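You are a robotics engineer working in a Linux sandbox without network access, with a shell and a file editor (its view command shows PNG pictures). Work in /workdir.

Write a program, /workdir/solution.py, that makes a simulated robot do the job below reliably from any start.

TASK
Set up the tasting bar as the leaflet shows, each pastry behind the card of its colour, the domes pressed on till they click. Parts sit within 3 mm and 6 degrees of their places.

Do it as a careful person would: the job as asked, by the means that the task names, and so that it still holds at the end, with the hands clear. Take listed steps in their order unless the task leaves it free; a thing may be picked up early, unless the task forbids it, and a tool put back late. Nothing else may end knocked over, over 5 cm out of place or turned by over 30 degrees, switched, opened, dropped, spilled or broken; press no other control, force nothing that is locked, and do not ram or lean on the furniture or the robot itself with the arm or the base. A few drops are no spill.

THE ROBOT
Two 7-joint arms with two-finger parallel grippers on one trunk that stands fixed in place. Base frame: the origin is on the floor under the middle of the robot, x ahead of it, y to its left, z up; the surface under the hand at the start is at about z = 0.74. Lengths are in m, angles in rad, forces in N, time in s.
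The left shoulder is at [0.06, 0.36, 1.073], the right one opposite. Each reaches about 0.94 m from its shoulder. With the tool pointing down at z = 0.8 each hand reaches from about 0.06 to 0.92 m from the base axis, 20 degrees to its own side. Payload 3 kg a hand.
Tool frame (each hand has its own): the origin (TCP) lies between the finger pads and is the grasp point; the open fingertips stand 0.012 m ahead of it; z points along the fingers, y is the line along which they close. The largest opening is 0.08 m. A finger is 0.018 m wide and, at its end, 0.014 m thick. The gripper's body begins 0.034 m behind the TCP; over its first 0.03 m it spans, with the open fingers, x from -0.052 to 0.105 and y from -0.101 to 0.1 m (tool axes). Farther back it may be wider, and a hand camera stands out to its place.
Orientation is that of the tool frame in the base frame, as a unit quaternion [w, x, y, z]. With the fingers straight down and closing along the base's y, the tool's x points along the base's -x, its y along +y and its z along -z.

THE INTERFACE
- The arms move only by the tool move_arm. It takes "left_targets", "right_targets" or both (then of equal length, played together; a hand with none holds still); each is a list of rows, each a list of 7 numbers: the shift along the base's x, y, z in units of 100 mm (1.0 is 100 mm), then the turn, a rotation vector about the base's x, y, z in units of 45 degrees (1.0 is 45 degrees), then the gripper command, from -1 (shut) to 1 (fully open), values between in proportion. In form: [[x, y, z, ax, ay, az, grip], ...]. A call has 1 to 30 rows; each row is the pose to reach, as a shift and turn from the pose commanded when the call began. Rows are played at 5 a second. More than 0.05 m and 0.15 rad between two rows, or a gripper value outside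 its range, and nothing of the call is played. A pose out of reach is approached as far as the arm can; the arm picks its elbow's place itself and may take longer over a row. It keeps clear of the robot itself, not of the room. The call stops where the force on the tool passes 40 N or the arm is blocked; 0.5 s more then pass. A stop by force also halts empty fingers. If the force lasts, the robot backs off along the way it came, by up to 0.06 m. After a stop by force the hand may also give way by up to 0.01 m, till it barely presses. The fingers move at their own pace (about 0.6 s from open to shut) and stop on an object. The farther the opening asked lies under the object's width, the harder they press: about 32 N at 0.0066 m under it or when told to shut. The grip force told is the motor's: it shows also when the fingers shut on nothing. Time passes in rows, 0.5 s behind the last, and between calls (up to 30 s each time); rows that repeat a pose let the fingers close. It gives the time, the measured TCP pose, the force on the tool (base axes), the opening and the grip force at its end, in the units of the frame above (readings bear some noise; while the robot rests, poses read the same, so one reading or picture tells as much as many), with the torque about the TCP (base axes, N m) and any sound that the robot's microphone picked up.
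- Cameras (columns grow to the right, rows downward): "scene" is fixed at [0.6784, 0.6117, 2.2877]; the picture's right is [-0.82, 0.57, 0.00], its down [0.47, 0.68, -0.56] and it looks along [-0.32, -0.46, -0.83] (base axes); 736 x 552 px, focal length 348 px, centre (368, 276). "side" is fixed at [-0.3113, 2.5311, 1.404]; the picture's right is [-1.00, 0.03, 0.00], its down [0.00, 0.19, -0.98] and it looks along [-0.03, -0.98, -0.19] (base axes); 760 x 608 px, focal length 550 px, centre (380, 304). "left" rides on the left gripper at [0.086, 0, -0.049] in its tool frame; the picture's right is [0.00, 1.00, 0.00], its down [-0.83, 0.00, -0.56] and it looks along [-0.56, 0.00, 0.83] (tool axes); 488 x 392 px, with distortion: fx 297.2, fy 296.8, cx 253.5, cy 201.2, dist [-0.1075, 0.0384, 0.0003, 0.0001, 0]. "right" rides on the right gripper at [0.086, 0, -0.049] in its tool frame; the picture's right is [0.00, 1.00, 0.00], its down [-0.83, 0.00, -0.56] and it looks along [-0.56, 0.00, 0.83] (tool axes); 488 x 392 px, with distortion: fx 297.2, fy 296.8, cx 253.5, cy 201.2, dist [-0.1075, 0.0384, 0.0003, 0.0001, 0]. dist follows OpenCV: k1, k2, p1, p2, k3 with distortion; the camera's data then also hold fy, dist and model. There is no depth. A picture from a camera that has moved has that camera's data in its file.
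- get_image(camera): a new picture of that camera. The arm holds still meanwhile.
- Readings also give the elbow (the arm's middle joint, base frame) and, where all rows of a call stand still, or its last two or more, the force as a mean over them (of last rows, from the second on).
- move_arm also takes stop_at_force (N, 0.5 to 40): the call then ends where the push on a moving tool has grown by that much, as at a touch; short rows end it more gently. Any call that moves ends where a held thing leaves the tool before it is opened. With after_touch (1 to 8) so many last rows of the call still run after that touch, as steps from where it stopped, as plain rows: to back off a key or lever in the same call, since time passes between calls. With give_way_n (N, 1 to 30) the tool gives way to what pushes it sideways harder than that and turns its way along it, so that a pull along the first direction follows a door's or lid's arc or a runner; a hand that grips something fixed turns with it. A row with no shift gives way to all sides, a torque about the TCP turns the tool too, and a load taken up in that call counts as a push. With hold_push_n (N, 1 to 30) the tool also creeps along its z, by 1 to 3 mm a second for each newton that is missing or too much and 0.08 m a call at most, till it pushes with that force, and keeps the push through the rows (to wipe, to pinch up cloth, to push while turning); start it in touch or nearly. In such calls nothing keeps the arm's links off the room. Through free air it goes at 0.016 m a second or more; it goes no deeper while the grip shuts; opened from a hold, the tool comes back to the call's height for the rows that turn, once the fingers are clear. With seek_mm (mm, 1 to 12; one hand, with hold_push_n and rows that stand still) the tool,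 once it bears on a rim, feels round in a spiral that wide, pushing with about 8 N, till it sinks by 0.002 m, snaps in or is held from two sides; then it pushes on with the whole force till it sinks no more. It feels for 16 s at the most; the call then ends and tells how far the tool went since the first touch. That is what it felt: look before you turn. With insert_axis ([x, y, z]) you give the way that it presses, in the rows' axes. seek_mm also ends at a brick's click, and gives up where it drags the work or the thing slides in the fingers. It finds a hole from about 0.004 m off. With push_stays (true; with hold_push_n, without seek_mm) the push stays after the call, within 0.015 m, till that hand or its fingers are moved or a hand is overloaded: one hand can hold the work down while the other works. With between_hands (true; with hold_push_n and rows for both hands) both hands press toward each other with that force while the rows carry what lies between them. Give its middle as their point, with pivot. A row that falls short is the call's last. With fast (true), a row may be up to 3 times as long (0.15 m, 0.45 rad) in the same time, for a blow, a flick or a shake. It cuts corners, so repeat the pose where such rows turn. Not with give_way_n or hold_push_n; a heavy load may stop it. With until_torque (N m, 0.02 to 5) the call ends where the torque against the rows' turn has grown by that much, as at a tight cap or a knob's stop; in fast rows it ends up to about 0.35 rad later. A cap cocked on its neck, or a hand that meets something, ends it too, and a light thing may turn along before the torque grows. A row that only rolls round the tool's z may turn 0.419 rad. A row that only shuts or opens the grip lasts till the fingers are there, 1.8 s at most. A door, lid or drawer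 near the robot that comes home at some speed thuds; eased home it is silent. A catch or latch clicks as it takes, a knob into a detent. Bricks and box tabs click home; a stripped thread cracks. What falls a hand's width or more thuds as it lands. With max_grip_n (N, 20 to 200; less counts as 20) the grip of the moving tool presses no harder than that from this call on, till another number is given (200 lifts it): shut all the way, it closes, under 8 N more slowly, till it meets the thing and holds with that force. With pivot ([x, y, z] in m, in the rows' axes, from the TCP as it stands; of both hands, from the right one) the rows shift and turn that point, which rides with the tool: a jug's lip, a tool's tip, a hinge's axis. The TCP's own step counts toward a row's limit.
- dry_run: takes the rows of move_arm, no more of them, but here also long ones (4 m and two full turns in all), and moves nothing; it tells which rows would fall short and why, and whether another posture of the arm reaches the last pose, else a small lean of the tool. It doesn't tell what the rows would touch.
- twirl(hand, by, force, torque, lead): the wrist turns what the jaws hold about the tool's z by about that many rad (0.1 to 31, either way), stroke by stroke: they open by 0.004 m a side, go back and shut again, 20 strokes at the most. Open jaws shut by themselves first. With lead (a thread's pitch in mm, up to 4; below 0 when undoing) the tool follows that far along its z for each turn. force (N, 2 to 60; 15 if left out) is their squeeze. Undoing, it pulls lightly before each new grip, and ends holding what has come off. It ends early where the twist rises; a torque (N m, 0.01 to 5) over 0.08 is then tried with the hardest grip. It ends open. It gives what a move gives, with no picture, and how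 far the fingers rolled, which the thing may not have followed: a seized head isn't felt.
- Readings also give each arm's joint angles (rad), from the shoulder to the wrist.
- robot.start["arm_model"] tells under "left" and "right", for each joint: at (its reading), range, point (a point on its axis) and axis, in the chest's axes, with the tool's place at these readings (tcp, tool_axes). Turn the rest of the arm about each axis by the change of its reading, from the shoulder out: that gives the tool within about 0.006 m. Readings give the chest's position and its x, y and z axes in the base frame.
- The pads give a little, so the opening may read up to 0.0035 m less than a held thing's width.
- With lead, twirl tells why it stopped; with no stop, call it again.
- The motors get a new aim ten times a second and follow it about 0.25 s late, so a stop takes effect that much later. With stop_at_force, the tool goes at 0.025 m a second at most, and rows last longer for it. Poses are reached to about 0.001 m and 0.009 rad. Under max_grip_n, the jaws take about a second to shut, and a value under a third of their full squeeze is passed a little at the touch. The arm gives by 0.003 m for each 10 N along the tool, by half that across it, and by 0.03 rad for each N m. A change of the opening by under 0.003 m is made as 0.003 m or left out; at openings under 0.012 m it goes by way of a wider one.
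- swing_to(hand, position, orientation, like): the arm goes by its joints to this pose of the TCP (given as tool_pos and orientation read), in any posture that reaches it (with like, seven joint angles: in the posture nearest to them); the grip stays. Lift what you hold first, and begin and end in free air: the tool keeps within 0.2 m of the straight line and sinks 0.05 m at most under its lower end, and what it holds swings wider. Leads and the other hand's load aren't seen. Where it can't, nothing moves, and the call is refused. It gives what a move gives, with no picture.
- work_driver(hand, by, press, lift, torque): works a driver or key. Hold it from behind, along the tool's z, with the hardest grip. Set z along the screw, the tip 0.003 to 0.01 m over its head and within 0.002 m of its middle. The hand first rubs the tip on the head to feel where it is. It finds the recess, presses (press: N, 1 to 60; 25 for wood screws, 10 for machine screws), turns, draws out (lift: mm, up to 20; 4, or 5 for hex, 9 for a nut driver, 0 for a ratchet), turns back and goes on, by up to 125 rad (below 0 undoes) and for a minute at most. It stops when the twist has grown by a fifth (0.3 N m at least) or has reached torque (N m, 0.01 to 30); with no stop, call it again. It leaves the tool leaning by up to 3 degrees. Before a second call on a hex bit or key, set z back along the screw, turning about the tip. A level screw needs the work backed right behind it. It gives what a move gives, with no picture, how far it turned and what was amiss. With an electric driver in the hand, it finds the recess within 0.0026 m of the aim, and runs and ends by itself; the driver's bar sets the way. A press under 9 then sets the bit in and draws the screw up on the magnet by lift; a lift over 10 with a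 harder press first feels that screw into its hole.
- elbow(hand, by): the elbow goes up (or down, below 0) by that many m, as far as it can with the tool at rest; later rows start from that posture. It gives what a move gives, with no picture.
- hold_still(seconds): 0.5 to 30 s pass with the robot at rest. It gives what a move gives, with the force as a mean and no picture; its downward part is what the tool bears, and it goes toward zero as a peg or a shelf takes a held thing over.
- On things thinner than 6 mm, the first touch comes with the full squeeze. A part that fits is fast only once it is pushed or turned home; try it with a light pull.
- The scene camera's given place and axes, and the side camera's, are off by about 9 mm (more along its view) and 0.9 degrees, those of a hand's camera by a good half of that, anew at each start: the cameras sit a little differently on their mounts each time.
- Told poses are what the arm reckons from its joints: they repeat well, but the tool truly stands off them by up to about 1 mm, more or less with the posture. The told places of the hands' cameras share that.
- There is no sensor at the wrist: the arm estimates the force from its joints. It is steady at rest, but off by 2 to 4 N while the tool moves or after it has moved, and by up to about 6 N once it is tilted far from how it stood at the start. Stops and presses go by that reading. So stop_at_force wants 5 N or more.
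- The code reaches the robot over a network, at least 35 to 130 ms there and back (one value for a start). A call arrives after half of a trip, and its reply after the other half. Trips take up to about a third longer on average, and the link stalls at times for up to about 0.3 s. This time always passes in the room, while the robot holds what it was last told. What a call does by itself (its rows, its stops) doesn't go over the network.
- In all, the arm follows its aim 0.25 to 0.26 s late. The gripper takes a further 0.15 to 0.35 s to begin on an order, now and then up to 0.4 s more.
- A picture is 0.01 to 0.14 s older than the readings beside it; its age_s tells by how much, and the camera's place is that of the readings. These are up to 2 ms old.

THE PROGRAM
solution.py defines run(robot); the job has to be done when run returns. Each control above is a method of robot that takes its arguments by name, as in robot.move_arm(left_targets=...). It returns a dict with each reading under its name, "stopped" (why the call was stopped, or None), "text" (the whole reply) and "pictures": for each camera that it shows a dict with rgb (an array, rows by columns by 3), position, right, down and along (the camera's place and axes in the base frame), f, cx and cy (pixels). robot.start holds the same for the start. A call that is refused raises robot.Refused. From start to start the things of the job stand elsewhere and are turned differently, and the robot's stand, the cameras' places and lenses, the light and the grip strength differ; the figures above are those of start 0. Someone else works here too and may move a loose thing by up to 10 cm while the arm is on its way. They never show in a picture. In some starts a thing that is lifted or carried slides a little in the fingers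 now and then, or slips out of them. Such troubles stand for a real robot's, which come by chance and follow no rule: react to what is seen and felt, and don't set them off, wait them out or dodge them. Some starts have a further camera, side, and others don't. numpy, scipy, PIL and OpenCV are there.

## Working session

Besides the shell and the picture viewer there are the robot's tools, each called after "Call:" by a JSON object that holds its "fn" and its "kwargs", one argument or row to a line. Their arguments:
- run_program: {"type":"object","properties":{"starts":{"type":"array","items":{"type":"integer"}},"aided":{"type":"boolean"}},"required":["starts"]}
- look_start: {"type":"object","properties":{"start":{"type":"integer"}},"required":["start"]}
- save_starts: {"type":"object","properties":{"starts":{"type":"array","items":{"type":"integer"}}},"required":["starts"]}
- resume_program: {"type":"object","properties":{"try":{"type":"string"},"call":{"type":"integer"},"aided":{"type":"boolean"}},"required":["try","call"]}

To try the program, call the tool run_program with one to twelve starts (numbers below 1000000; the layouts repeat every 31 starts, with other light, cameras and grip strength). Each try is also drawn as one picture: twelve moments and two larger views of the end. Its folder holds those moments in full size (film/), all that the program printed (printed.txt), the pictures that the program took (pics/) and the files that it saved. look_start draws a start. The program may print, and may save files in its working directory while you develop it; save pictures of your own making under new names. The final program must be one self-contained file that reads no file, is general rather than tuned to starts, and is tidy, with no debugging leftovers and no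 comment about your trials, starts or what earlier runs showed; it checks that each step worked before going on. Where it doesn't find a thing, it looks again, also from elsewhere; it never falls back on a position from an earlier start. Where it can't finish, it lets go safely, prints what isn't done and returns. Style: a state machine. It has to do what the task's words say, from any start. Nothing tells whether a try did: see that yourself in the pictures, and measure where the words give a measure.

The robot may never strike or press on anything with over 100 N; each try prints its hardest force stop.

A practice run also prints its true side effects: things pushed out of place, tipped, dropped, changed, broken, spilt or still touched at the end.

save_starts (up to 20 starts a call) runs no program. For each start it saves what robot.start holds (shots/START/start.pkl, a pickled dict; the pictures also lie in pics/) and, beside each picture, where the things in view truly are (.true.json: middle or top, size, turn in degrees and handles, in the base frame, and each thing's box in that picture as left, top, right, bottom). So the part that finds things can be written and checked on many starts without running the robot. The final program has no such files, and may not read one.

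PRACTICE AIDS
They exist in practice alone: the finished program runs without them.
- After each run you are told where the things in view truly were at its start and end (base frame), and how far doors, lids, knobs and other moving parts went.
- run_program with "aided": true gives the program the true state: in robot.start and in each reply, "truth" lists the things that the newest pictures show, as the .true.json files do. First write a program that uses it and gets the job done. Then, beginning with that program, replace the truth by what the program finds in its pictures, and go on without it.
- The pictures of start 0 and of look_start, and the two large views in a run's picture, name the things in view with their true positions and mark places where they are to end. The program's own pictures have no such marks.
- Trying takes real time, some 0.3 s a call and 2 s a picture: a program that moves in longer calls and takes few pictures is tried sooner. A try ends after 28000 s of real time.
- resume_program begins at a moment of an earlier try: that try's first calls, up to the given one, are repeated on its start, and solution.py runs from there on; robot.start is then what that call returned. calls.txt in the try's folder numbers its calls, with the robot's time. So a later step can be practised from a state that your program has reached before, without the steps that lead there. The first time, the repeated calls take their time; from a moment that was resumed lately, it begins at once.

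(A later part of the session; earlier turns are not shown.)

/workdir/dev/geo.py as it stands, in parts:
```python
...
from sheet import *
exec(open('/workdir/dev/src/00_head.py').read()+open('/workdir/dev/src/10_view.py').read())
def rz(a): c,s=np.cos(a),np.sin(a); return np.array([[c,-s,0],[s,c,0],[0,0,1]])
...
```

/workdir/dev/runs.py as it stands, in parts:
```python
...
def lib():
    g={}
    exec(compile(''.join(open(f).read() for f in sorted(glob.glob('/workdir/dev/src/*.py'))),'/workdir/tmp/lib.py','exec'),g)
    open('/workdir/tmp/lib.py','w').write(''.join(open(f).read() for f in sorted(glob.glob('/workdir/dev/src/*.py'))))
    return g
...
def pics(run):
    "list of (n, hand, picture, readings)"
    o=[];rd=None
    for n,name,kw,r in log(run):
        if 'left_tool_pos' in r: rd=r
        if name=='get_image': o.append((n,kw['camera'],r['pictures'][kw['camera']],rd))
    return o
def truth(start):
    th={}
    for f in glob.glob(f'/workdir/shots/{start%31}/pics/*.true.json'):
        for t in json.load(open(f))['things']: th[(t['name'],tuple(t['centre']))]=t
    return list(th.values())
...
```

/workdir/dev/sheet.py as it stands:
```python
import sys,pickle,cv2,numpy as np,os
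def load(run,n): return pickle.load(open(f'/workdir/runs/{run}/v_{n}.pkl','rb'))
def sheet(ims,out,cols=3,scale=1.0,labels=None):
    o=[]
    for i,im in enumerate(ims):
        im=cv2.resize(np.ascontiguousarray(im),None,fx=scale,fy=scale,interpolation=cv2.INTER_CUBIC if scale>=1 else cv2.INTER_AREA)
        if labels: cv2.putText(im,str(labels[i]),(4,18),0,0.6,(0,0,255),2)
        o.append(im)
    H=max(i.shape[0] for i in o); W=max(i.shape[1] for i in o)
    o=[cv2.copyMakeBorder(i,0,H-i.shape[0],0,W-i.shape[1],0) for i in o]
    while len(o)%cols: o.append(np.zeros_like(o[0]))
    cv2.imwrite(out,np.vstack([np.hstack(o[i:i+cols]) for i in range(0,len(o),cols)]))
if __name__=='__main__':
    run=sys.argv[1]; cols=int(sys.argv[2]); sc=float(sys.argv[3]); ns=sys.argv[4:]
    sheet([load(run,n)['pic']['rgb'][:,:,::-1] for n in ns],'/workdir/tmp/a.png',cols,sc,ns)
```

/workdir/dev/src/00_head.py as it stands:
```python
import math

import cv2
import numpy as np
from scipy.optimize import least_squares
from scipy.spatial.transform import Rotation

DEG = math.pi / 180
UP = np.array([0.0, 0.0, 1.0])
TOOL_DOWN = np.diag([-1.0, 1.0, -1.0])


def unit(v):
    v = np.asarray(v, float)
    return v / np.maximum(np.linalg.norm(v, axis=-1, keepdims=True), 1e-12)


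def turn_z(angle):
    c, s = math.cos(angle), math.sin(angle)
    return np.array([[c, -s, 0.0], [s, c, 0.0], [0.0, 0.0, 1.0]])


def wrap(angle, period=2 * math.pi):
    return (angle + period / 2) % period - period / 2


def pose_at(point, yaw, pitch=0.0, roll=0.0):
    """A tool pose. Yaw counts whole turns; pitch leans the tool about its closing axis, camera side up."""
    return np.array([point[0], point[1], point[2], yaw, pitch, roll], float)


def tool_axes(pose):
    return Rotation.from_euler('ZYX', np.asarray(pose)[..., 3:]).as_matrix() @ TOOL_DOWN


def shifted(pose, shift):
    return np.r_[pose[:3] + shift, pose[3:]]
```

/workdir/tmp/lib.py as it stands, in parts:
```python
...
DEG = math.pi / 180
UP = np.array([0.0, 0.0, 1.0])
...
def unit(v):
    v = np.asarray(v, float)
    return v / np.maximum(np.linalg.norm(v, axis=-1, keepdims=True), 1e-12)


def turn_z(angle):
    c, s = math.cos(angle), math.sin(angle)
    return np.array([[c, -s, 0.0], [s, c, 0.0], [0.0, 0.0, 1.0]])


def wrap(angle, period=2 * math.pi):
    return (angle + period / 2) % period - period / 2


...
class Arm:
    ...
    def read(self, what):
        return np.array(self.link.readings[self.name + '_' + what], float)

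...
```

```bash
cd /workdir; cat > dev/src/10_view.py <<'E'


# ---------------------------------------------------------------- pictures

class Camera:
    """What is known about a hand camera: its told seat in the tool, the correction to it, its colour cast."""

    def __init__(self, picture, tool_place, tool_frame):
        self.seat = tool_frame.T @ (np.array(picture['position']) - tool_place)
        self.seat_axes = tool_frame.T @ told_axes(picture)
        self.correction = np.zeros(6)
        self.table_tint = None


def told_axes(picture):
    u, _, vt = np.linalg.svd(np.array([picture['right'], picture['down'], picture['along']], float).T)
    return u @ vt


class View:
    """One picture of a hand camera, with its colours scaled so that the table top is (1, 1, 1)."""

    def __init__(self, picture, camera, opening):
        self.camera, self.opening = camera, opening
        self.told_place, self.told_axes = np.array(picture['position'], float), told_axes(picture)
        self.tool_frame = self.told_axes @ camera.seat_axes.T
        self.tool_place = self.told_place - self.tool_frame @ camera.seat
        self.focal = np.array([picture['f'], picture.get('fy', picture['f'])])
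        self.centre = np.array([picture['cx'], picture['cy']])
        self.dist = np.array(picture.get('dist', np.zeros(5)), float)
        self.clear = np.ones(picture['rgb'].shape[:2], np.uint8)
        self.update()
        rgb = cv2.GaussianBlur(picture['rgb'].astype(np.float32), (0, 0), 0.6) + 4.0
        self.colour = rgb / self.table_colour(rgb)
        log = np.log(cv2.GaussianBlur(self.colour, (0, 0), 0.7))
        self.light, self.red, self.yellow = log.mean(axis=2), log[..., 0] - log[..., 1], log[..., 1] - log[..., 2]

    def update(self, correction=None):
        """Applies the camera's correction (a shift and a turn in its own axes)."""
        trial = correction is not None
        correction = correction if trial else self.camera.correction
        self.place = self.told_place + self.told_axes @ correction[:3]
        self.axes = self.told_axes @ Rotation.from_rotvec(correction[3:]).as_matrix()
        if not trial:
            self.clear[:] = 1
            for side in (1, -1):
                for piece in finger_pieces(side, self.opening):
                    self.hide(self.from_tool(piece))

    def table_colour(self, rgb):
        x, y = np.meshgrid(np.arange(*WORK_X, 0.005), np.arange(*WORK_Y, 0.005))
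        pixels = self.project(np.stack([x, y, 0 * x + TABLE_Z], -1))
        seen = np.log(sample(rgb, np.vstack([pixels[self.sees(pixels)], self.centre])))
        tints = -np.diff(seen, axis=1)
        tint = np.median(tints, axis=0) if self.camera.table_tint is None else self.camera.table_tint
        level = np.median(seen[:, 1])
        for radius in ((0.15, 0.08, 0.05) if self.camera.table_tint is None else (0.04,)):
            near = np.linalg.norm(tints - tint, axis=1) < radius
            if near.sum() > 0.1 * len(near):
                tint, level = np.median(tints[near], axis=0), np.median(seen[near, 1])
        if self.camera.table_tint is None:
            self.camera.table_tint = tint
        return np.exp(level + np.array([tint[0], 0, -tint[1]])).astype(np.float32)

    def from_tool(self, points):
        return np.asarray(points) @ self.tool_frame.T + self.tool_place

    def hide(self, corners, margin=3):
        """Leaves out what lies behind the convex body with these corners."""
        hull = cv2.convexHull(np.clip(self.project(corners), -2000, 2000).round().astype(np.int32))
        cv2.fillConvexPoly(self.clear, hull, 0)
        cv2.polylines(self.clear, [hull], True, 0, 2 * margin + 1)

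    def project(self, points):
        """Pixels of points; those behind the camera or far off its axis land outside the picture."""
        q = (np.asarray(points, float) - self.place) @ self.axes
        depth = np.maximum(q[..., 2], 1e-4)
        x, y = np.clip(q[..., 0] / depth, -9, 9), np.clip(q[..., 1] / depth, -9, 9)
        r2 = np.minimum(x * x + y * y, 2.5)
        k1, k2, p1, p2, k3 = self.dist
        gain = 1 + r2 * (k1 + r2 * (k2 + r2 * k3))
        xy = np.stack([x * gain + 2 * p1 * x * y + p2 * (r2 + 2 * x * x),
                       y * gain + p1 * (r2 + 2 * y * y) + 2 * p2 * x * y], -1)
        return xy * self.focal + self.centre

    def rays(self, pixels):
        k = np.array([[self.focal[0], 0, self.centre[0]], [0, self.focal[1], self.centre[1]], [0, 0, 1]])
        n = cv2.undistortPointsIter(np.asarray(pixels, float).reshape(-1, 1, 2), k, self.dist, None, None,
                                    (cv2.TERM_CRITERIA_COUNT, 15, 0)).reshape(-1, 2)
        return unit(np.c_[n, np.ones(len(n))] @ self.axes.T)

    def on_level(self, pixels, z):
        d = self.rays(pixels)
        return self.place + d * ((z - self.place[2]) / np.minimum(d[:, 2], -1e-3))[:, None]

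    def inside(self, pixels, margin=2.0):
        rows, columns = self.clear.shape
        return np.all((pixels > margin) & (pixels < np.array([columns, rows]) - 1 - margin), axis=-1)

    def sees(self, pixels, margin=2.0):
        """Which pixels lie in the picture and clear of the fingers and of what they hold."""
        return self.inside(pixels, margin) & (sample(self.clear, pixels) > 0)


def sample(image, pixels):
    """The image's values at any array of pixels."""
    flat = np.asarray(pixels, np.float32).reshape(-1, 2)
    padded = np.pad(flat, ((0, 256 - len(flat) % 256), (0, 0))).reshape(-1, 256, 2)
    out = cv2.remap(image, padded, None, cv2.INTER_LINEAR, borderMode=cv2.BORDER_REPLICATE)
    return out.reshape((-1,) + image.shape[2:])[:len(flat)].reshape(pixels.shape[:-1] + image.shape[2:])


def corners(x, y, z):
    return np.array([[a, b, c] for a in x for b in y for c in z], float)


def finger_pieces(side, opening):
    """A finger as two convex pieces, in the tool frame."""
    inner = opening / 2
    tip = corners((-0.009, 0.0095), (inner, inner + 0.0145), (-0.007, 0.0095))
    shank = np.vstack([corners((-0.009, 0.0105), (inner + 0.007, inner + 0.016), (-0.007,)),
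                       corners((-0.011, 0.011), (inner + 0.010, inner + 0.028), (-0.030,))])
    return [piece * [1, side, 1] for piece in (tip, shank)]
E
cat > dev/src/15_edges.py <<'E'


# ---------------------------------------------------------------- fitting outlines to pictures
# An outline is an array with a row per edge point: place, outward normal, tangent, and the mix of
# (red, green, blue) that rises outward across the edge. A body's pose is x, y, z, yaw, and two leans.

LIGHTER = np.array([1, 1, 1]) / 3


def edge_line(a, b, normal, count, mix):
    a, b = np.array(a, float), np.array(b, float)
    places = a + (b - a) * np.linspace(0, 1, count)[:, None]
    return np.hstack([places, np.tile(np.r_[normal, unit(b - a), mix], (count, 1))])


def edge_ring(centre, radius, count, mix):
    angle = np.arange(count) * 2 * math.pi / count
    out = np.c_[np.cos(angle), np.sin(angle), 0 * angle]
    return np.hstack([np.array(centre) + radius * out, out, np.cross(UP, out), np.tile(mix, (count, 1))])


def facing(outline, eye):
    """How far each edge's normal points toward the eye, from -1 to 1."""
    return np.sum(unit(eye - outline[:, :3]) * outline[:, 3:6], axis=1)


def body_axes(pose):
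    return Rotation.from_rotvec([pose[4], pose[5], 0]).as_matrix() @ turn_z(pose[3])


def body_pose(place, yaw=0.0):
    return np.array([place[0], place[1], place[2], yaw, 0.0, 0.0])


def to_base(pose, points):
    return np.asarray(points, float) @ body_axes(pose).T + pose[:3]


def to_body(pose, points):
    return (np.asarray(points, float) - pose[:3]) @ body_axes(pose)


class Match:
    """The edges of a picture that lie within `reach` pixels of an outline."""

    def __init__(self, view, outline, axes, origin, reach, colour=None, least=0.03):
        points = outline[:, :3] @ axes.T + origin
        pixels = view.project(points)
        along = unit(view.project(points + outline[:, 6:9] @ axes.T * 1e-4) - pixels)
        across = np.c_[-along[:, 1], along[:, 0]]
        outward = view.project(points + outline[:, 3:6] @ axes.T * 1e-4) - pixels
        across *= np.where(np.sum(outward * across, axis=1) < 0, -1, 1)[:, None]
        offsets = np.arange(-reach - 1, reach + 1.01, 0.5)
        scan = pixels[:, None] + offsets[:, None] * across[:, None]
        image = view.colour if colour is None else colour
        profile = sum(sample(image, scan + k * along[:, None]) for k in (-1, 0, 1)) / 3
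        level = np.sum(profile * outline[:, None, 9:], axis=2) / (0.15 + profile.mean(axis=(1, 2)))[:, None]
        slope = level[:, 2:] - level[:, :-2]
        peak, row = 1 + np.argmax(slope[:, 1:-1], axis=1), np.arange(len(outline))
        before, top, after = slope[row, peak - 1], slope[row, peak], slope[row, peak + 1]
        fine = np.clip(0.5 * (before - after) / np.minimum(before - 2 * top + after, -1e-9), -1, 1)
        found = pixels + (offsets[peak + 1] + 0.5 * fine)[:, None] * across
        visible = view.sees if colour is None else view.inside
        seen = visible(pixels) & visible(found)
        good = seen & (top > least) & (top >= before) & (top >= after)
        self.view, self.seen = view, int(seen.sum())
        self.points, self.found, self.across = outline[good, :3], found[good], across[good]

    def misses(self, axes, origin):
        return np.sum((self.view.project(self.points @ axes.T + origin) - self.found) * self.across, axis=1)


def solve(misses, start, slack, scale):
    """Robust least squares over the unknowns with some slack; the slack also ties them to their start."""
    free = np.flatnonzero(slack)

    def filled(x):
        full = np.array(start, float)
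        full[free] += x * slack[free]
        return full

    def residuals(x):
        e = misses(filled(x))
        return np.r_[np.sign(e) * scale * np.sqrt(np.log1p((e / scale) ** 2)), x]

    return filled(least_squares(residuals, np.zeros(len(free)), method='lm', max_nfev=40 * (len(free) + 1)).x)


def fit_body(views, shape, pose, slack, reaches=(8, 4, 2), least=0.03):
    """Fits a body to the views. Returns its pose, the share of its visible outline that fits, and that count."""
    pose, slack = np.array(pose, float), np.array(slack, float)
    for reach in reaches:
        matches = [Match(view, shape(to_body(pose, view.place)), body_axes(pose), pose[:3], reach, least=least)
                   for view in views]

        def misses(trial):
            axes = body_axes(trial)
            return np.concatenate([match.misses(axes, trial[:3]) for match in matches])

        pose = solve(misses, pose, slack, max(0.6, reach / 4))
    fitting = int(np.sum(np.abs(misses(pose)) < 1.0))
    return pose, fitting / max(1, sum(match.seen for match in matches)), fitting
E
cat > dev/src/02_parts.py <<'E'


# ---------------------------------------------------------------- the parts (metres)

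TABLE_Z = 0.74
WORK_X, WORK_Y = (0.22, 1.02), (-0.74, 0.78)

# The board's x runs from left to right as its front shows it, its y from the front to the back.
BOARD_HALF, BOARD_TOP = (0.2, 0.0725), 0.03
WELL_X, WELL_Y = (-0.145, -0.067, 0.011, 0.089), -0.0005
SLOT_Y = -0.0525
POT_WELL_X = 0.165
HOLE_X, HOLE_Y = (-0.1, 0.1), 0.0545
E
cat > dev/src/20_board.py <<'E'


# ---------------------------------------------------------------- the board and the cameras' calibration

OFF_BOARD = np.array([-1.0, 0.0, 1.0])
PAD_FRONT, PAD_THICK, PAD_TIP, PAD_ROOT = 0.009, 0.009, 0.0085, -0.0065


def board_rim(eye):
    """The top edges of the board that stand against the table."""
    (x, y), z = BOARD_HALF, BOARD_TOP
    rim = np.vstack([edge_line((-x + 0.005, s * y, z), (x - 0.005, s * y, z), (0, s, 0), 50, OFF_BOARD) for s in (1, -1)]
                    + [edge_line((s * x, -y + 0.005, z), (s * x, y - 0.005, z), (s, 0, 0), 30, OFF_BOARD) for s in (1, -1)])
    return rim[facing(rim, eye) < -0.01]


def board_outline(eye):
    z = BOARD_TOP - 0.0008
    cuts = [edge_ring((POT_WELL_X, WELL_Y, z), 0.0178, 24, LIGHTER)]
    cuts += [edge_ring((x, HOLE_Y, z), 0.005, 12, LIGHTER) for x in HOLE_X]
    for x in WELL_X:
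        cuts.append(edge_ring((x, WELL_Y, z), 0.027, 24, LIGHTER))
        for s in (1, -1):
            y = SLOT_Y + s * 0.002
            cuts.append(edge_line((x - 0.022, y, z), (x + 0.022, y, z), (0, s, 0), 8, LIGHTER))
            cuts.append(edge_line((x + s * 0.0255, SLOT_Y - 0.0005, z), (x + s * 0.0255, SLOT_Y + 0.0005, z),
                                  (s, 0, 0), 3, LIGHTER))
    cuts = np.vstack(cuts)
    return np.vstack([board_rim(eye), cuts[np.abs(facing(cuts, eye)) < unit(eye - cuts[:, :3])[:, 2]]])


def pad_outline(opening):
    """The edges of the two black finger pads, in the tool frame."""
    lines = []
    for s in (1, -1):
        inner, outer = s * opening / 2, s * (opening / 2 + PAD_THICK)
        lines += [
            edge_line((PAD_FRONT, outer, PAD_ROOT + 0.002), (PAD_FRONT, outer, PAD_TIP - 0.002), (0, s, 0), 12, LIGHTER),
            edge_line((PAD_FRONT, inner + s * 0.001, PAD_TIP), (PAD_FRONT, outer - s * 0.002, PAD_TIP), (0, 0, 1), 10, LIGHTER),
            edge_line((-PAD_FRONT, inner + s * 0.001, PAD_ROOT), (-PAD_FRONT, inner + s * 0.005, PAD_ROOT), (0, 0, -1), 8, LIGHTER),
            edge_line((-PAD_FRONT, inner, PAD_ROOT + 0.001), (-PAD_FRONT, inner, PAD_ROOT + 0.004), (0, -s, 0), 6, LIGHTER)]
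    return np.vstack(lines)


def find_pads(views):
    """The shift of the camera that puts the pads where a coarse search finds them in the views' mean."""
    view = views[0]
    light = cv2.GaussianBlur(np.log(np.mean([v.colour.mean(axis=2) for v in views], axis=0)), (0, 0), 1.5)
    outline = pad_outline(view.opening)
    step = np.arange(-0.018, 0.0181, 0.0015)
    shifts = corners(step, step, 1.5 * step)
    view.update(np.zeros(6))
    sides = [view.from_tool(outline[:, :3] + s * 0.0018 * outline[:, 3:6]) for s in (1, -1)]
    outer, inner = [sample(light, view.project(p - (shifts @ view.told_axes.T)[:, None])) for p in sides]
    return shifts[np.argmax(np.clip(outer - inner, -0.5, 0.8).mean(axis=1))]


def level_map(views, measure, z, step):
    """The mean of measure(view) over the views on the level z, 0 where none sees it; rows run along x."""
    x, y = np.meshgrid(np.arange(*WORK_X, step), np.arange(*WORK_Y, step), indexing='ij')
    total, count = np.zeros(x.shape), np.zeros(x.shape)
    for view in views:
        pixels = view.project(np.stack([x, y, 0 * x + z], -1))
        seen = view.sees(pixels)
        total += seen * sample(measure(view).astype(np.float32), pixels)
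        count += seen
    return (total / np.maximum(count, 1)).astype(np.float32)


def best_rectangle(evidence, step, half, rim, yaws):
    """Where a rectangle with an empty rim round it fits a level map best: x, y, yaw and a score up to 1."""
    n = int((math.hypot(*half) + rim) / step) + 1
    gx, gy = np.meshgrid(*[np.arange(-n, n + 1) * step] * 2, indexing='ij')
    best = (0.0, 0.0, 0.0, -1.0)
    for yaw in yaws:
        c, s = math.cos(yaw), math.sin(yaw)
        beyond = np.maximum(np.abs(c * gx + s * gy) - half[0], np.abs(c * gy - s * gx) - half[1])
        kernel = (beyond <= 0).astype(np.float32) - ((beyond > 0) & (beyond < rim))
        score = cv2.filter2D(evidence, -1, kernel / np.abs(kernel).sum(), borderType=cv2.BORDER_CONSTANT)
        i, j = np.unravel_index(np.argmax(score), score.shape)
        if score[i, j] > best[3]:
            best = (WORK_X[0] + i * step, WORK_Y[0] + j * step, yaw, float(score[i, j]))
    return best


def is_board(view):
    return (view.red > 0.16) & (view.yellow > 0.03) & (view.red + view.yellow > 0.3)


def spot_board(views, table):
    """A coarse pose of the board, its front told from its back by the dark slots; None if it isn't seen."""
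    evidence = level_map(views, lambda view: 2.0 * is_board(view) - 1, table + BOARD_TOP, 0.004)
    x, y, yaw, score = best_rectangle(evidence, 0.004, BOARD_HALF, 0.02, np.arange(0, 180, 2) * DEG)
    if score < 0.3:
        return None
    pose = fit_body(views, board_rim, body_pose((x, y, table), yaw), (0.02, 0.02, 0, 0.1, 0, 0), (10, 5))[0]
    slots = corners(np.add.outer(WELL_X, np.linspace(-0.02, 0.02, 9)).ravel(), [SLOT_Y], [BOARD_TOP])
    across = np.linspace(-0.008, 0.008, 17)[:, None, None] * np.array([0, 1, 0])

    def slot_depth(trial):
        depth = 0.0
        for view in views:
            pixels = view.project(to_base(trial, slots + across))
            light = sample(view.light, pixels)
            depth += np.sum((np.median(light, axis=0) - light.min(axis=0))[view.sees(pixels).all(axis=0)])
        return depth

    return max((pose + [0, 0, 0, turn, 0, 0] for turn in (0, math.pi)), key=slot_depth)


def calibrate(views, board):
    """Corrects one camera's seat from its finger pads and the board. Returns the board's pose and the fit's share."""
    camera, first = views[0].camera, views[0]
    mean = np.mean([view.colour for view in views], axis=0)
    unknowns = np.r_[camera.correction, board]
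    slack = np.array([0.02, 0.02, 0.02, 0.03, 0.03, 0.03, 0.05, 0.05, 0.02, 0.1, 0, 0])
    for reach in (10, 5, 3, 2):
        board, shape = unknowns[6:], board_rim if reach > 3 else board_outline
        pads = Match(first, pad_outline(first.opening), first.tool_frame, first.tool_place, max(3, reach * 0.6), mean)
        matches = [Match(view, shape(to_body(board, view.place)), body_axes(board), board[:3], reach) for view in views]

        def misses(trial):
            for view in views:
                view.update(trial[:6])
            axes = body_axes(trial[6:])
            return np.concatenate([match.misses(axes, trial[6:9]) for match in matches]
                                  + [pads.misses(first.tool_frame, first.tool_place)] * 3)

        unknowns = solve(misses, unknowns, slack, max(0.6, reach / 4))
        share = np.sum(np.abs(misses(unknowns)) < 1.0) / (sum(match.seen for match in matches) + 3 * pads.seen)
        camera.correction = unknowns[:6]
        for view in views:
            view.update()
    return unknowns[6:], share
E
cat >> dev/runs.py <<'E'
def survey(G,run,n=None):
    L=log(run); st=L[0][3]; cams={}; views={'left':[],'right':[]}
    for h in views:
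        w,x,y,z=st[h+'_orientation']; cams[h]=G['Camera'](st['pictures'][h],np.array(st[h+'_tool_pos']),G['Rotation'].from_quat([x,y,z,w]).as_matrix())
    for k,h,p,rd in pics(run)[:n]: views[h].append(G['View'](p,cams[h],rd[h+'_grip_width']))
    return cams,views
SURV=lambda: sorted(glob.glob('/workdir/runs/00[67]_start*'),key=lambda r:int(r.split('start')[1]))
E
cat > dev/t_cal.py <<'E'
import sys,time; sys.path.insert(0,'/workdir/dev')
from runs import *
G=lib(); globals().update(G)
out={}
for run in SURV():
    s=int(run.split('start')[1]); t0=time.time()
    cams,views=survey(G,run); tb=[t for t in truth(s) if 'board' in t['name']][0]
    for h in views:
        cams[h].correction[:3]=find_pads(views[h])
        for v in views[h]: v.update()
    b=spot_board(views['left']+views['right'],.74); o=[]
    for h in views:
        c0=cams[h].correction.copy(); bb,share=calibrate(views[h],b); c=cams[h].correction
        o.append(f"{np.round(c[:3]*1000,1)} {np.round(c[3:]/DEG,2)} B{np.round((bb[:3]-[*tb['centre'][:2],.74])*1000,1)} {wrap(bb[3]-tb['yaw']*DEG)/DEG:.2f} {share:.2f}")
        out[s,h]=(c.copy(),bb)
    print(s,*o,'%.1fs'%(time.time()-t0),sep=' | ')
pickle.dump(out,open('/workdir/tmp/cal.pkl','wb'))
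E
python3 dev/t_cal.py
```

```text
0 | [ -3.2   2.9 -12.2] [0.02 0.04 0.22] B[ 1.1  0.2 -0.2] 0.17 0.98 | [-4.5  1.5  0.9] [ 0.3  -0.13 -0.08] B[2.2 0.5 0.8] 0.10 0.98 | 1.7s
1 | [ 2.8 -2.3 -6.2] [0.19 0.25 0.03] B[ 0.4  0.7 -0.1] 0.04 0.98 | [0.8 0.5 4.8] [-0.43 -0.02 -0.2 ] B[0.9 0.2 0.1] -0.02 0.98 | 1.4s
2 | [-1.5 -3.1 11.9] [-0.59 -0.46  0.17] B[ 1.7 -0.2  0.8] 0.19 0.96 | [ 2.8  2.6 -6. ] [-0.26 -0.2  -0.43] B[ 0.7 -0.4  0.4] 0.15 0.97 | 1.5s
3 | [  4.7   2.6 -18.4] [-0.11 -0.2  -0.02] B[ 0.9  0.4 -0.3] -0.44 0.97 | [0.1 2.3 1.2] [-0.36  0.17 -0.4 ] B[1.  0.  0.2] -0.52 0.98 | 1.4s
4 | [-1.9 -0.1 14.6] [ 0.37  0.44 -0.24] B[-0.7  0.4  0.6] -0.15 0.97 | [-0.5  2.6 -4.3] [-0.41 -0.07  0.43] B[-0.5  0.3  0.5] -0.19 0.98 | 1.6s
5 | [-5.2 -1.4  1.6] [0.2  0.3  0.17] B[-0.4  0.2  0.4] 0.43 0.96 | [ 1.4  4.  -5.4] [ 0.2   0.37 -0.23] B[-0.3  0.1  0.7] 0.37 0.98 | 1.5s
6 | [  0.   -0.4 -11.2] [ 0.66 -0.32 -0.07] B[0.  0.2 0.2] 0.18 0.98 | [-0.2  0.7  7.9] [ 0.28 -0.08 -0.02] B[-0.2  0.3  0.5] 0.11 0.97 | 1.6s
7 | [-2.4  4.7  6.8] [0.24 0.05 0.26] B[0.2 0.6 0.3] 0.19 0.97 | [-3.  -3.6  3. ] [0.21 0.12 0.11] B[ 0.2 -0.   0.2] 0.10 0.98 | 1.5s
8 | [-2.9  3.7 -3.6] [-0.22 -0.23  0.16] B[ 0.5 -0.3  1.2] 0.05 0.97 | [-6. -0. -4.] [ 0.19 -0.24  0.18] B[1.2 0.8 0.8] 0.07 0.98 | 1.7s
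9 | [ 1.2  2.5 -0.8] [-0.14 -0.19 -0.06] B[ 0.1 -0.6  0.2] -0.14 0.96 | [-3.9 -0.3 -3.2] [-0.1  -0.15 -0.01] B[-0.3 -1.2 -0. ] -0.20 0.97 | 1.7s
10 | [-3.2  5.1  2.3] [-0.81 -0.26 -0.41] B[ 0.6  0.8 -0.1] 0.43 0.94 | [-3.3  1.1  2.2] [-0.3   0.08  0.04] B[-0.8  0.4 -0.4] 0.23 0.96 | 1.9s
11 | [-0.   2.3 -8.4] [-0.31  0.02  0.46] B[0.9 0.1 0.6] 0.21 0.98 | [-6.9  4.2 -0.6] [0.29 0.4  0.12] B[ 0.3  0.1 -0.1] 0.15 0.98 | 1.5s
12 | [2.2 2.2 6.8] [-0.28  0.2  -0.2 ] B[ 0.3 -0.3  0.5] 0.24 0.98 | [-5.3  0.1 -4.4] [-0.01 -0.03  0.2 ] B[ 0.5 -0.8 -0.3] 0.13 0.98 | 1.5s
13 | [-1.5 -2.3 -5.7] [-0.34  0.15  0.16] B[ 0.7  0.1 -0.1] -0.19 0.99 | [ 2.4 -1.3  4.8] [-0.03  0.27  0.14] B[0.8 0.3 0.1] -0.28 0.98 | 1.7s
```

```bash
cd /workdir; cat > dev/t_pad.py <<'E'
import sys,time; sys.path.insert(0,'/workdir/dev')
from runs import *
G=lib(); globals().update(G)
cal=pickle.load(open('/workdir/tmp/cal.pkl','rb'))
names=['PAD_FRONT','PAD_THICK','PAD_TIP','PAD_ROOT']; est=[]
import collections; col=collections.defaultdict(list)
for run in SURV():
    s=int(run.split('start')[1]); cams,views=survey(G,run)
    for h in views:
        vs=views[h]; c,b=cal[s,h]; cams[h].correction=c
        for v in vs: v.update()
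        first=vs[0]; mean=np.mean([v.colour for v in vs],0)
        P0=np.array([G[n] for n in names]); o0=pad_outline(first.opening); J=[]
        for i,n in enumerate(names):
            G[n]+=1e-4; J.append((G['pad_outline'](first.opening)-o0)[:,:3]/1e-4); G[n]-=1e-4
        pads=Match(first,o0,first.tool_frame,first.tool_place,3,mean)
        idx=[np.argmin(np.linalg.norm(o0[:,:3]-p,axis=1)) for p in pads.points]; J=np.array(J)[:,idx]; p0=pads.points.copy()
        ms=[Match(v,board_outline(to_body(b,v.place)),body_axes(b),b[:3],2) for v in vs]
        def misses(t):
            for v in vs: v.update(t[:6])
            pads.points=p0+np.tensordot(t[12:],J,1); ax=body_axes(t[6:12])
            return np.concatenate([m.misses(ax,t[6:9]) for m in ms]+[pads.misses(first.tool_frame,first.tool_place)]*3)
        t=solve(misses,np.r_[c,b,0,0,0,0],np.array([.02,.02,.02,.03,.03,.03,.05,.05,.02,.1,0,0,.01,.01,.01,.01]),.6)
        est.append(np.r_[(P0+t[12:])*1000,(t[8]-.74)*1000])
        for v in vs:
            v.update()
            def put(n,P):
                uv=v.project(np.array(P,float).reshape(-1,3))
                if v.sees(uv).all(): col[n].append(np.median(sample(np.dstack([v.red,v.yellow,v.light]),uv),0))
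            for t_ in truth(s):
                c_=np.array(t_['centre']); n=t_['name']; ring=lambda r,z:edge_ring((c_[0],c_[1],z),r,12,LIGHTER)[:,:3]
                if np.linalg.norm(v.place[:2]-c_[:2])>0.33: continue
                if 'cup' in n: put('cup rim',ring(.0248,.76)); put('cup mid',ring(.008,.76))
                if 'bakpia' in n: put(n[:6]+' top',ring(.0135,.768)); put('disc',ring(.004,.768))
                if 'card' in n: put(n[:6]+' card',c_+np.array([[0,d,.013] for d in (-.02,-.01,0,.01,.02)])@turn_z((t_['yaw']+90)*DEG).T)
                if 'rod' in n: put('rod',c_+[[0,0,d] for d in(-.02,0,.02)])
                if 'pot' in n: put('pot',ring(.012,.76))
                if 'tasting sign' in n: put('sign',c_+[0,0,.0225])
                if 'board' in n: put('board',c_+np.array([[d,.035,.015] for d in(-.1,0,.1)])@turn_z(t_['yaw']*DEG).T)
est=np.array(est); print(np.round(np.median(est,0),2),np.round(est.std(0),2))
for n,a in col.items():
    a=np.array(a); print('%-12s'%n,len(a),*[np.round(np.percentile(a[:,i],[3,50,97]),2) for i in range(3)])
E
python3 dev/t_pad.py
```

```text
[ 8.96  9.06  9.98 -5.18 -0.99] [1.22 0.93 1.52 0.99 1.06]
cup rim      151 [-0.08 -0.07 -0.06] [-0.09 -0.07 -0.06] [-0.05  0.13  0.26]
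cup mid      168 [-0.1  -0.08 -0.08] [-0.1  -0.08 -0.07] [-0.17  0.11  0.31]
sign         57 [-0.88 -0.65 -0.54] [-0.13 -0.11 -0.1 ] [-0.64 -0.28 -0.14]
green  top   39 [-0.37 -0.35 -0.33] [0.33 0.35 0.39] [-0.46 -0.29 -0.22]
disc         149 [0.19 0.22 0.26] [0.25 0.34 0.39] [-0.48 -0.27 -0.18]
yellow top   20 [0.05 0.05 0.06] [0.49 0.51 0.54] [-0.14 -0.02  0.03]
purple top   56 [0.17 0.18 0.19] [-0.61 -0.58 -0.55] [-0.48 -0.24 -0.15]
brown  top   30 [0.17 0.18 0.19] [0.04 0.07 0.09] [-0.79 -0.68 -0.58]
board        106 [0.19 0.22 0.25] [0.12 0.19 0.23] [-0.66 -0.48 -0.31]
green  card  55 [-0.46 -0.36 -0.26] [0.29 0.42 0.51] [-0.81 -0.62 -0.36]
purple card  69 [0.1  0.19 0.25] [-0.64 -0.51 -0.28] [-0.7  -0.55 -0.32]
rod          156 [-0.03  0.01  0.05] [-0.03  0.01  0.07] [-1.62 -1.42 -1.2 ]
yellow card  19 [0.07 0.1  0.13] [0.75 0.96 1.18] [-0.67 -0.44 -0.18]
brown  card  25 [0.09 0.14 0.18] [0.06 0.11 0.15] [-1.1  -0.76 -0.41]
```

```bash
cd /workdir; python3 - <<'E'
s=open('dev/src/20_board.py').read()
a=s.index('def level_map'); b=s.index('def is_board')
s=s[:a]+s[b:]
s=s.replace("0.009, 0.009, 0.0085, -0.0065","0.009, 0.009, 0.0088, -0.0062")
s=s.replace("""    evidence = level_map(views, lambda view: 2.0 * is_board(view) - 1, table + BOARD_TOP, 0.004)
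    x, y, yaw, score = best_rectangle(evidence, 0.004, BOARD_HALF, 0.02, np.arange(0, 180, 2) * DEG)
    if score < 0.3:
        return None
    pose = fit_body(views, board_rim, body_pose((x, y, table), yaw), (0.02, 0.02, 0, 0.1, 0, 0), (10, 5))[0]
""","""    found = spot(views, [Patch(is_board, BOARD_TOP, BOARD_HALF, 0, 0.02)], table, None, 0.004, 2 * DEG, 0.3, 1)
    if not found:
        return None
    pose = fit_body(views, board_rim, found[0], (0.02, 0.02, 0, 0.1, 0, 0), (10, 5))[0]
""")
open('dev/src/20_board.py','w').write(s)
s=open('dev/src/00_head.py').read()
s=s.replace("import math\n","import math\nfrom collections import namedtuple\n")
open('dev/src/00_head.py','w').write(s)
s=open('dev/src/15_edges.py').read()
s=s.replace("def facing(",'''def revolved(profile, count=32):
    """The corner points of a round body, from (radius, height) pairs."""
    return np.vstack([edge_ring((0, 0, z), radius, count, LIGHTER)[:, :3] for radius, z in profile])


def silhouette(points, eye, count, mix):
    """The outline of the convex body with these corner points, as seen from the eye."""
    look = unit(points.mean(axis=0) - eye)
    right = unit(np.cross(look, (0.3, 0.1, 1.0)))
    flat = (points - eye) @ np.c_[right, np.cross(look, right)] / ((points - eye) @ look)[:, None]
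    order = cv2.convexHull((flat * 1000).astype(np.float32), returnPoints=False).ravel()
    order = np.r_[order, order[0]]
    run = np.r_[0, np.cumsum(np.linalg.norm(np.diff(flat[order], axis=0), axis=1))]
    at = np.interp((np.arange(count) + 0.5) / count * run[-1], run, np.arange(len(run)))
    a, b = points[order[at.astype(int)]], points[order[at.astype(int) + 1]]
    places = a + (b - a) * (at % 1)[:, None]
    normals = unit(np.cross(b - a, places - eye))
    normals *= np.sign(np.sum(normals * (places - points.mean(axis=0)), axis=1))[:, None]
    return np.hstack([places, normals, unit(np.cross(places - eye, normals)), np.tile(mix, (count, 1))])


def facing(''')
s+='''

# ---------------------------------------------------------------- spotting things by their colour
# A patch is a rounded rectangle at some height that a colour test fills, with a rim round it that it leaves empty.

Patch = namedtuple('Patch', 'test height half radius rim')


def level_map(views, test, grid, z):
    """On the level z: 1 where the views pass the test, -1 where they fail it, 0 where none sees the place."""
    points = np.dstack([*grid, np.full(grid[0].shape, z)])
    total, weights = np.zeros(grid[0].shape), np.zeros(grid[0].shape)
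    for view in views:
        distance2 = np.sum((points - view.place) ** 2, axis=2)
        near = distance2 < 0.7 ** 2
        pixels = view.project(points[near])
        weight = view.sees(pixels) / distance2[near] ** 2
        total[near] += weight * (2 * sample(test(view).astype(np.float32), pixels) - 1)
        weights[near] += weight
    return (total / np.maximum(weights, 1e-9)).astype(np.float32)


def spot(views, patches, level, window, step, yaw_step, least, most):
    """Coarse poses of up to `most` bodies that stand on the level, best first; window is (centre, half width)."""
    spans = [WORK_X, WORK_Y] if window is None else [(c - window[1], c + window[1]) for c in window[0][:2]]
    grid = np.meshgrid(*[np.arange(*span, step) for span in spans], indexing='ij')
    maps = [level_map(views, patch.test, grid, level + patch.height) for patch in patches]
    yaws = np.arange(0, math.pi, yaw_step) if yaw_step else [0.0]
    best, best_yaw = np.full(grid[0].shape, -1.0), np.zeros(grid[0].shape)
    for yaw in yaws:
        scores = []
        for patch, evidence in zip(patches, maps):
            n = int((math.hypot(*patch.half) + patch.radius + patch.rim) / step) + 1
            gx, gy = np.meshgrid(*[np.arange(-n, n + 1) * step] * 2, indexing='ij')
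            c, s = math.cos(yaw), math.sin(yaw)
            beyond = np.hypot(np.maximum(np.abs(c * gx + s * gy) - patch.half[0], 0),
                              np.maximum(np.abs(c * gy - s * gx) - patch.half[1], 0)) - patch.radius
            core, rim = beyond <= 0, (beyond > 0) & (beyond < patch.rim)
            kernel = (core / core.sum() - rim / rim.sum()) / 2
            scores.append(cv2.filter2D(evidence, -1, kernel, borderType=cv2.BORDER_CONSTANT))
        score = (np.min(scores, axis=0) * 3 + np.mean(scores, axis=0)) / 4
        best_yaw[score > best] = yaw
        best = np.maximum(best, score)
    found = []
    apart = max(0.03, max(patch.half[0] for patch in patches))
    while len(found) < most and best.max() > least:
        at = np.unravel_index(np.argmax(best), best.shape)
        found.append(body_pose((grid[0][at], grid[1][at], level), best_yaw[at]))
        best[np.hypot(grid[0] - grid[0][at], grid[1] - grid[1][at]) < apart] = -1
    return found
'''
open('dev/src/15_edges.py','w').write(s)
E
cat > dev/src/25_looks.py <<'E'


# ---------------------------------------------------------------- what the parts look like
# Tints are (log red/green, log green/blue, log lightness) against the table top.

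PASTRY_TINTS = {'green': (-0.35, 0.35, -0.29), 'yellow': (0.05, 0.51, 0.0),
                'purple': (0.18, -0.58, -0.24), 'brown': (0.18, 0.07, -0.68)}
GLAZE_TINT = (0.22, 0.34, -0.27)
OFF_TEAL = np.array([1.0, -0.6, -0.4])


def tint_colour(tint):
    log = np.array([tint[0], 0.0, -tint[1]])
    return np.exp(log - log.mean() + tint[2])


def is_white(view):
    return (view.red < -0.035) & (view.yellow < -0.03) & (view.red > -0.2) & (view.light > -0.6)


def is_teal(view):
    return (view.red < -0.25) & (view.yellow < 0.08)


def is_black(view):
    return (view.light < -1.0) & (view.red < 0.1)


def is_brass(view):
    return (view.yellow > 0.25) & (view.red > -0.08) & (view.red < 0.15) & (view.light < -0.15)


def is_glaze(view):
    return (view.red > 0.13) & (view.yellow > 0.2) & (view.yellow < 0.5)


FLAVOUR_TESTS = {
    'green': lambda view: (view.red < -0.17) & (view.yellow > 0.15),
    'yellow': lambda view: (view.yellow > 0.42) & (np.abs(view.red - 0.04) < 0.12),
    'purple': lambda view: (view.yellow < -0.22) & (view.red > 0.0),
    'brown': lambda view: (view.red > 0.08) & (np.abs(view.yellow - 0.06) < 0.1) & (view.light < -0.45)}


class Part:
    """A loose part of the bar. Its pose is that of the middle of its underside."""
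    name = ''
    stands_at = 0.0         # height of its underside over the table where it is first found
    yaw_step = 0.0          # 0 for round parts

    def __init__(self, flavour=None):
        self.flavour = flavour
        self.pose = None

    def __str__(self):
        return f'{self.flavour} {self.name}' if self.flavour else self.name

    def find(self, views, level, window=None, most=1):
        """Poses of such parts in the views, best first."""
        found = []
        for pose in spot(views, self.patches(), level, window, 0.002, self.yaw_step, 0.2, most + 3):
            near = sorted((view for view in views if view.sees(view.project(pose[:3] + self.height * UP))),
                          key=lambda view: np.linalg.norm(view.place - pose[:3]))[:4]
            if near:
                pose, share, count = fit_body(near, self.outline, pose, (0.01, 0.01, 0, self.yaw_step, 0, 0))
                if count > 12:
                    found.append((share, pose))
        return sorted(found, key=lambda entry: -entry[0])


class Cup(Part):
    name, height = 'cup', 0.02

    def patches(self):
        return [Patch(is_white, 0.02, (0, 0), 0.026, 0.01)]

    def outline(self, eye):
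        whiter = np.array([-0.3, 0.3, 1.0])
        return np.vstack([edge_ring((0, 0, 0.0197), 0.026, 48, -whiter), edge_ring((0, 0, 0.0197), 0.0233, 48, whiter)])


class Pastry(Part):
    name, height, stands_at = 'pastry', 0.024, 0.004
    BODY = revolved([(0.018, 0), (0.02, 0.002), (0.02, 0.02), (0.016, 0.024)])

    def patches(self):
        dough = FLAVOUR_TESTS[self.flavour]
        return [Patch(is_glaze, 0.024, (0, 0), 0.008, 0.008),
                Patch(lambda view: dough(view) | is_glaze(view), 0.022, (0, 0), 0.019, 0.008),
                Patch(lambda view: ~dough(view), 0.024, (0, 0), 0.009, 0.008)]

    def outline(self, eye):
        dough = tint_colour(PASTRY_TINTS[self.flavour])
        return np.vstack([edge_ring((0, 0, 0.024), 0.009, 40, unit(dough - tint_colour(GLAZE_TINT))),
                          silhouette(self.BODY, eye, 40, unit(dough.mean() - dough))])


class Dome(Part):
    name, height = 'dome', 0.038
    KNOB = revolved([(0.008, 0.028), (0.008, 0.0365), (0.0065, 0.038)])

    def patches(self):
        return [Patch(is_teal, 0.033, (0, 0), 0.008, 0.008)]

    def outline(self, eye):
        return silhouette(self.KNOB, eye, 40, OFF_TEAL)


class Card(Part):
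    name, height, stands_at, yaw_step = 'card', 0.036, 0.01, 10 * DEG
    SHEET = corners((-0.025, 0.025), (-0.0015, 0.0015), (0, 0.036))

    def patches(self):
        return [Patch(FLAVOUR_TESTS[self.flavour], 0.029, (0.023, 0), 0.003, 0.012)]

    def outline(self, eye):
        mix = {'green': (1, -0.8, 0), 'yellow': (-0.3, -0.3, 1), 'purple': (0, 1, -0.8), 'brown': LIGHTER}[self.flavour]
        rim = silhouette(self.SHEET, eye, 80, np.array(mix))
        return rim[rim[:, 2] > 0.014]


class Pot(Part):
    name, height = 'toothpick pot', 0.064
    BODY = revolved([(0.016, 0), (0.017, 0.001), (0.017, 0.042)])

    def patches(self):
        return [Patch(is_brass, z, (0, 0), 0.016, 0.01) for z in (0.012, 0.03)]

    def outline(self, eye):
        return silhouette(self.BODY, eye, 60, np.array([0.0, -1.0, 1.0]))


class Rod(Part):
    name, height, stands_at = 'rod', 0.131, 0.008
    SHAFT = revolved([(0.008, 0.012), (0.008, 0.117)])

    def patches(self):
        return [Patch(is_black, z, (0, 0), 0.007, 0.008) for z in (0.03, 0.065, 0.1)]

    def outline(self, eye):
        return silhouette(self.SHAFT, eye, 90, LIGHTER)


class Sign(Part):
    name, height, yaw_step = 'sign', 0.045, 4 * DEG
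    BLOCK = corners((-0.12, 0.12), (-0.009, 0.009), (0, 0.045))

    def patches(self):
        return [Patch(is_teal, 0.04, (0.12, 0.009), 0, 0.015)]

    def outline(self, eye):
        return silhouette(self.BLOCK, eye, 200, OFF_TEAL)
E
cat > dev/t_find.py <<'E'
import sys,time; sys.path.insert(0,'/workdir/dev')
from runs import *
G=lib(); globals().update(G)
cal=pickle.load(open('/workdir/tmp/cal.pkl','rb'))
F=['green','yellow','purple','brown']
kinds=[(Cup(),4,'cup')]+[(Pastry(f),1,f+' bak') for f in F]+[(Dome(),4,'dome')]+[(Card(f),1,f+' flav') for f in F]+[(Pot(),1,'pot'),(Rod(),2,'rod'),(Sign(),1,'tasting sign')]
kinds=[k for k in kinds if len(sys.argv)<2 or k[0].name.split()[-1] in sys.argv[1:]]
for run in SURV():
    s=int(run.split('start')[1]); t0=time.time(); cams,views=survey(G,run)
    for h in views:
        cams[h].correction=cal[s,h][0]
        for v in views[h]: v.update()
    vs=views['left']+views['right']; o=[]
    for k,n,tn in kinds:
        f=k.find(vs,.74+k.stands_at,None,n); T=[t for t in truth(s) if tn in t['name']]
        e=[min(np.linalg.norm(p[:2]-t['centre'][:2]) for t in T)*1000 if T else 0 for sh,p in f[:n]]
        o.append(f"{(k.flavour or '')[:1]}{k.name[:2]}{len(f[:n])} {max(e,default=-1):.0f} {min([a for a,_ in f[:n]],default=0)*100:.0f}/{max([a for a,_ in f[n:]],default=0)*100:.0f}")
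    print(s,*o,'%.0fs'%(time.time()-t0),sep='|')
E
python3 dev/t_cal.py >/dev/null; python3 dev/t_find.py
```

```text
0|cu4 1 97/20|gpa1 1 76/0|ypa1 1 77/0|ppa1 1 65/0|bpa1 1 81/26|do4 0 39/34|gca1 1 100/22|yca1 1 81/32|pca1 1 96/21|bca1 1 99/51|to1 0 71/20|ro2 1 82/73|si1 1 69/39|10s
1|cu4 1 91/20|gpa1 1 70/0|ypa1 1 79/0|ppa1 1 58/0|bpa1 1 61/22|do4 0 46/29|gca1 1 100/21|yca1 1 92/36|pca1 1 100/14|bca1 1 87/45|to1 0 88/24|ro2 1 82/74|si1 1 77/45|9s
2|cu4 1 95/17|gpa1 2 77/0|ypa1 1 82/0|ppa1 2 65/0|bpa1 2 82/37|do4 0 38/18|gca1 1 99/27|yca1 2 82/31|pca1 1 84/17|bca1 1 87/46|to1 0 69/23|ro2 736 82/79|si1 1 65/39|10s
3|cu4 1 88/21|gpa1 0 73/0|ypa1 1 80/0|ppa1 1 65/0|bpa1 0 79/22|do4 0 48/35|gca1 1 100/30|yca1 1 74/0|pca1 1 99/20|bca1 0 90/31|to1 0 82/24|ro2 691 76/72|si1 0 74/36|10s
4|cu4 1 85/19|gpa1 0 79/0|ypa1 0 79/0|ppa1 1 66/0|bpa1 0 74/22|do4 0 42/0|gca1 0 99/28|yca1 0 77/36|pca1 0 99/28|bca1 1 89/43|to1 0 82/23|ro2 0 81/78|si1 0 60/30|9s
5|cu4 1 92/18|gpa1 0 78/0|ypa1 0 73/0|ppa1 0 66/0|bpa1 1 75/23|do4 0 43/0|gca1 1 97/22|yca1 1 76/45|pca1 1 100/25|bca1 1 100/30|to1 0 74/24|ro2 0 85/72|si1 129 79/76|9s
6|cu4 1 93/16|gpa1 1 76/0|ypa1 1 84/0|ppa1 1 66/0|bpa1 1 79/31|do4 0 44/32|gca1 0 100/26|yca1 2 76/42|pca1 1 99/18|bca1 1 100/52|to1 0 82/25|ro2 0 83/73|si1 1 81/75|9s
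7|cu4 1 92/17|gpa1 0 83/0|ypa1 0 78/0|ppa1 0 72/0|bpa1 1 72/25|do4 0 45/19|gca1 0 99/22|yca1 1 84/32|pca1 0 100/24|bca1 1 100/43|to1 0 72/24|ro2 0 82/73|si1 1 57/30|10s
8|cu4 1 85/26|gpa1 1 71/0|ypa1 0 76/0|ppa1 1 60/0|bpa1 0 76/24|do4 0 41/24|gca1 2 100/34|yca1 2 76/13|pca1 1 96/31|bca1 1 90/39|to1 0 69/25|ro2 1 79/70|si1 0 64/44|9s
9|cu4 2 84/23|gpa1 1 69/0|ypa1 1 80/0|ppa1 1 62/0|bpa1 1 69/21|do4 0 45/25|gca1 1 100/31|yca1 2 72/13|pca1 2 100/24|bca1 2 100/63|to1 0 100/25|ro2 1 79/70|si1 2 52/35|9s
10|cu4 1 53/17|gpa1 0 72/0|ypa1 1 74/0|ppa1 0 57/0|bpa1 1 64/24|do4 0 41/39|gca1 1 78/13|yca1 1 88/50|pca1 1 74/21|bca1 1 75/35|to1 0 79/22|ro2 747 81/74|si1 1 66/26|9s
11|cu4 1 96/16|gpa1 1 77/0|ypa1 1 80/0|ppa1 1 66/0|bpa1 1 78/21|do4 0 55/0|gca1 0 100/28|yca1 1 59/43|pca1 1 83/16|bca1 1 95/31|to1 0 87/26|ro2 1 83/74|si1 1 58/33|9s
12|cu4 1 93/16|gpa1 1 82/0|ypa1 1 83/0|ppa1 1 68/0|bpa1 0 77/38|do4 0 45/29|gca1 1 100/34|yca1 1 95/31|pca1 0 100/0|bca1 1 98/43|to1 0 75/20|ro2 1 86/71|si1 1 74/44|9s
13|cu4 0 91/24|gpa1 1 71/0|ypa1 1 80/0|ppa1 1 61/0|bpa1 1 71/26|do4 0 45/32|gca1 1 99/18|yca1 3 69/40|pca1 1 100/17|bca1 55 45/42|to1 0 91/28|ro2 1 86/47|si1 0 84/56|10s
```

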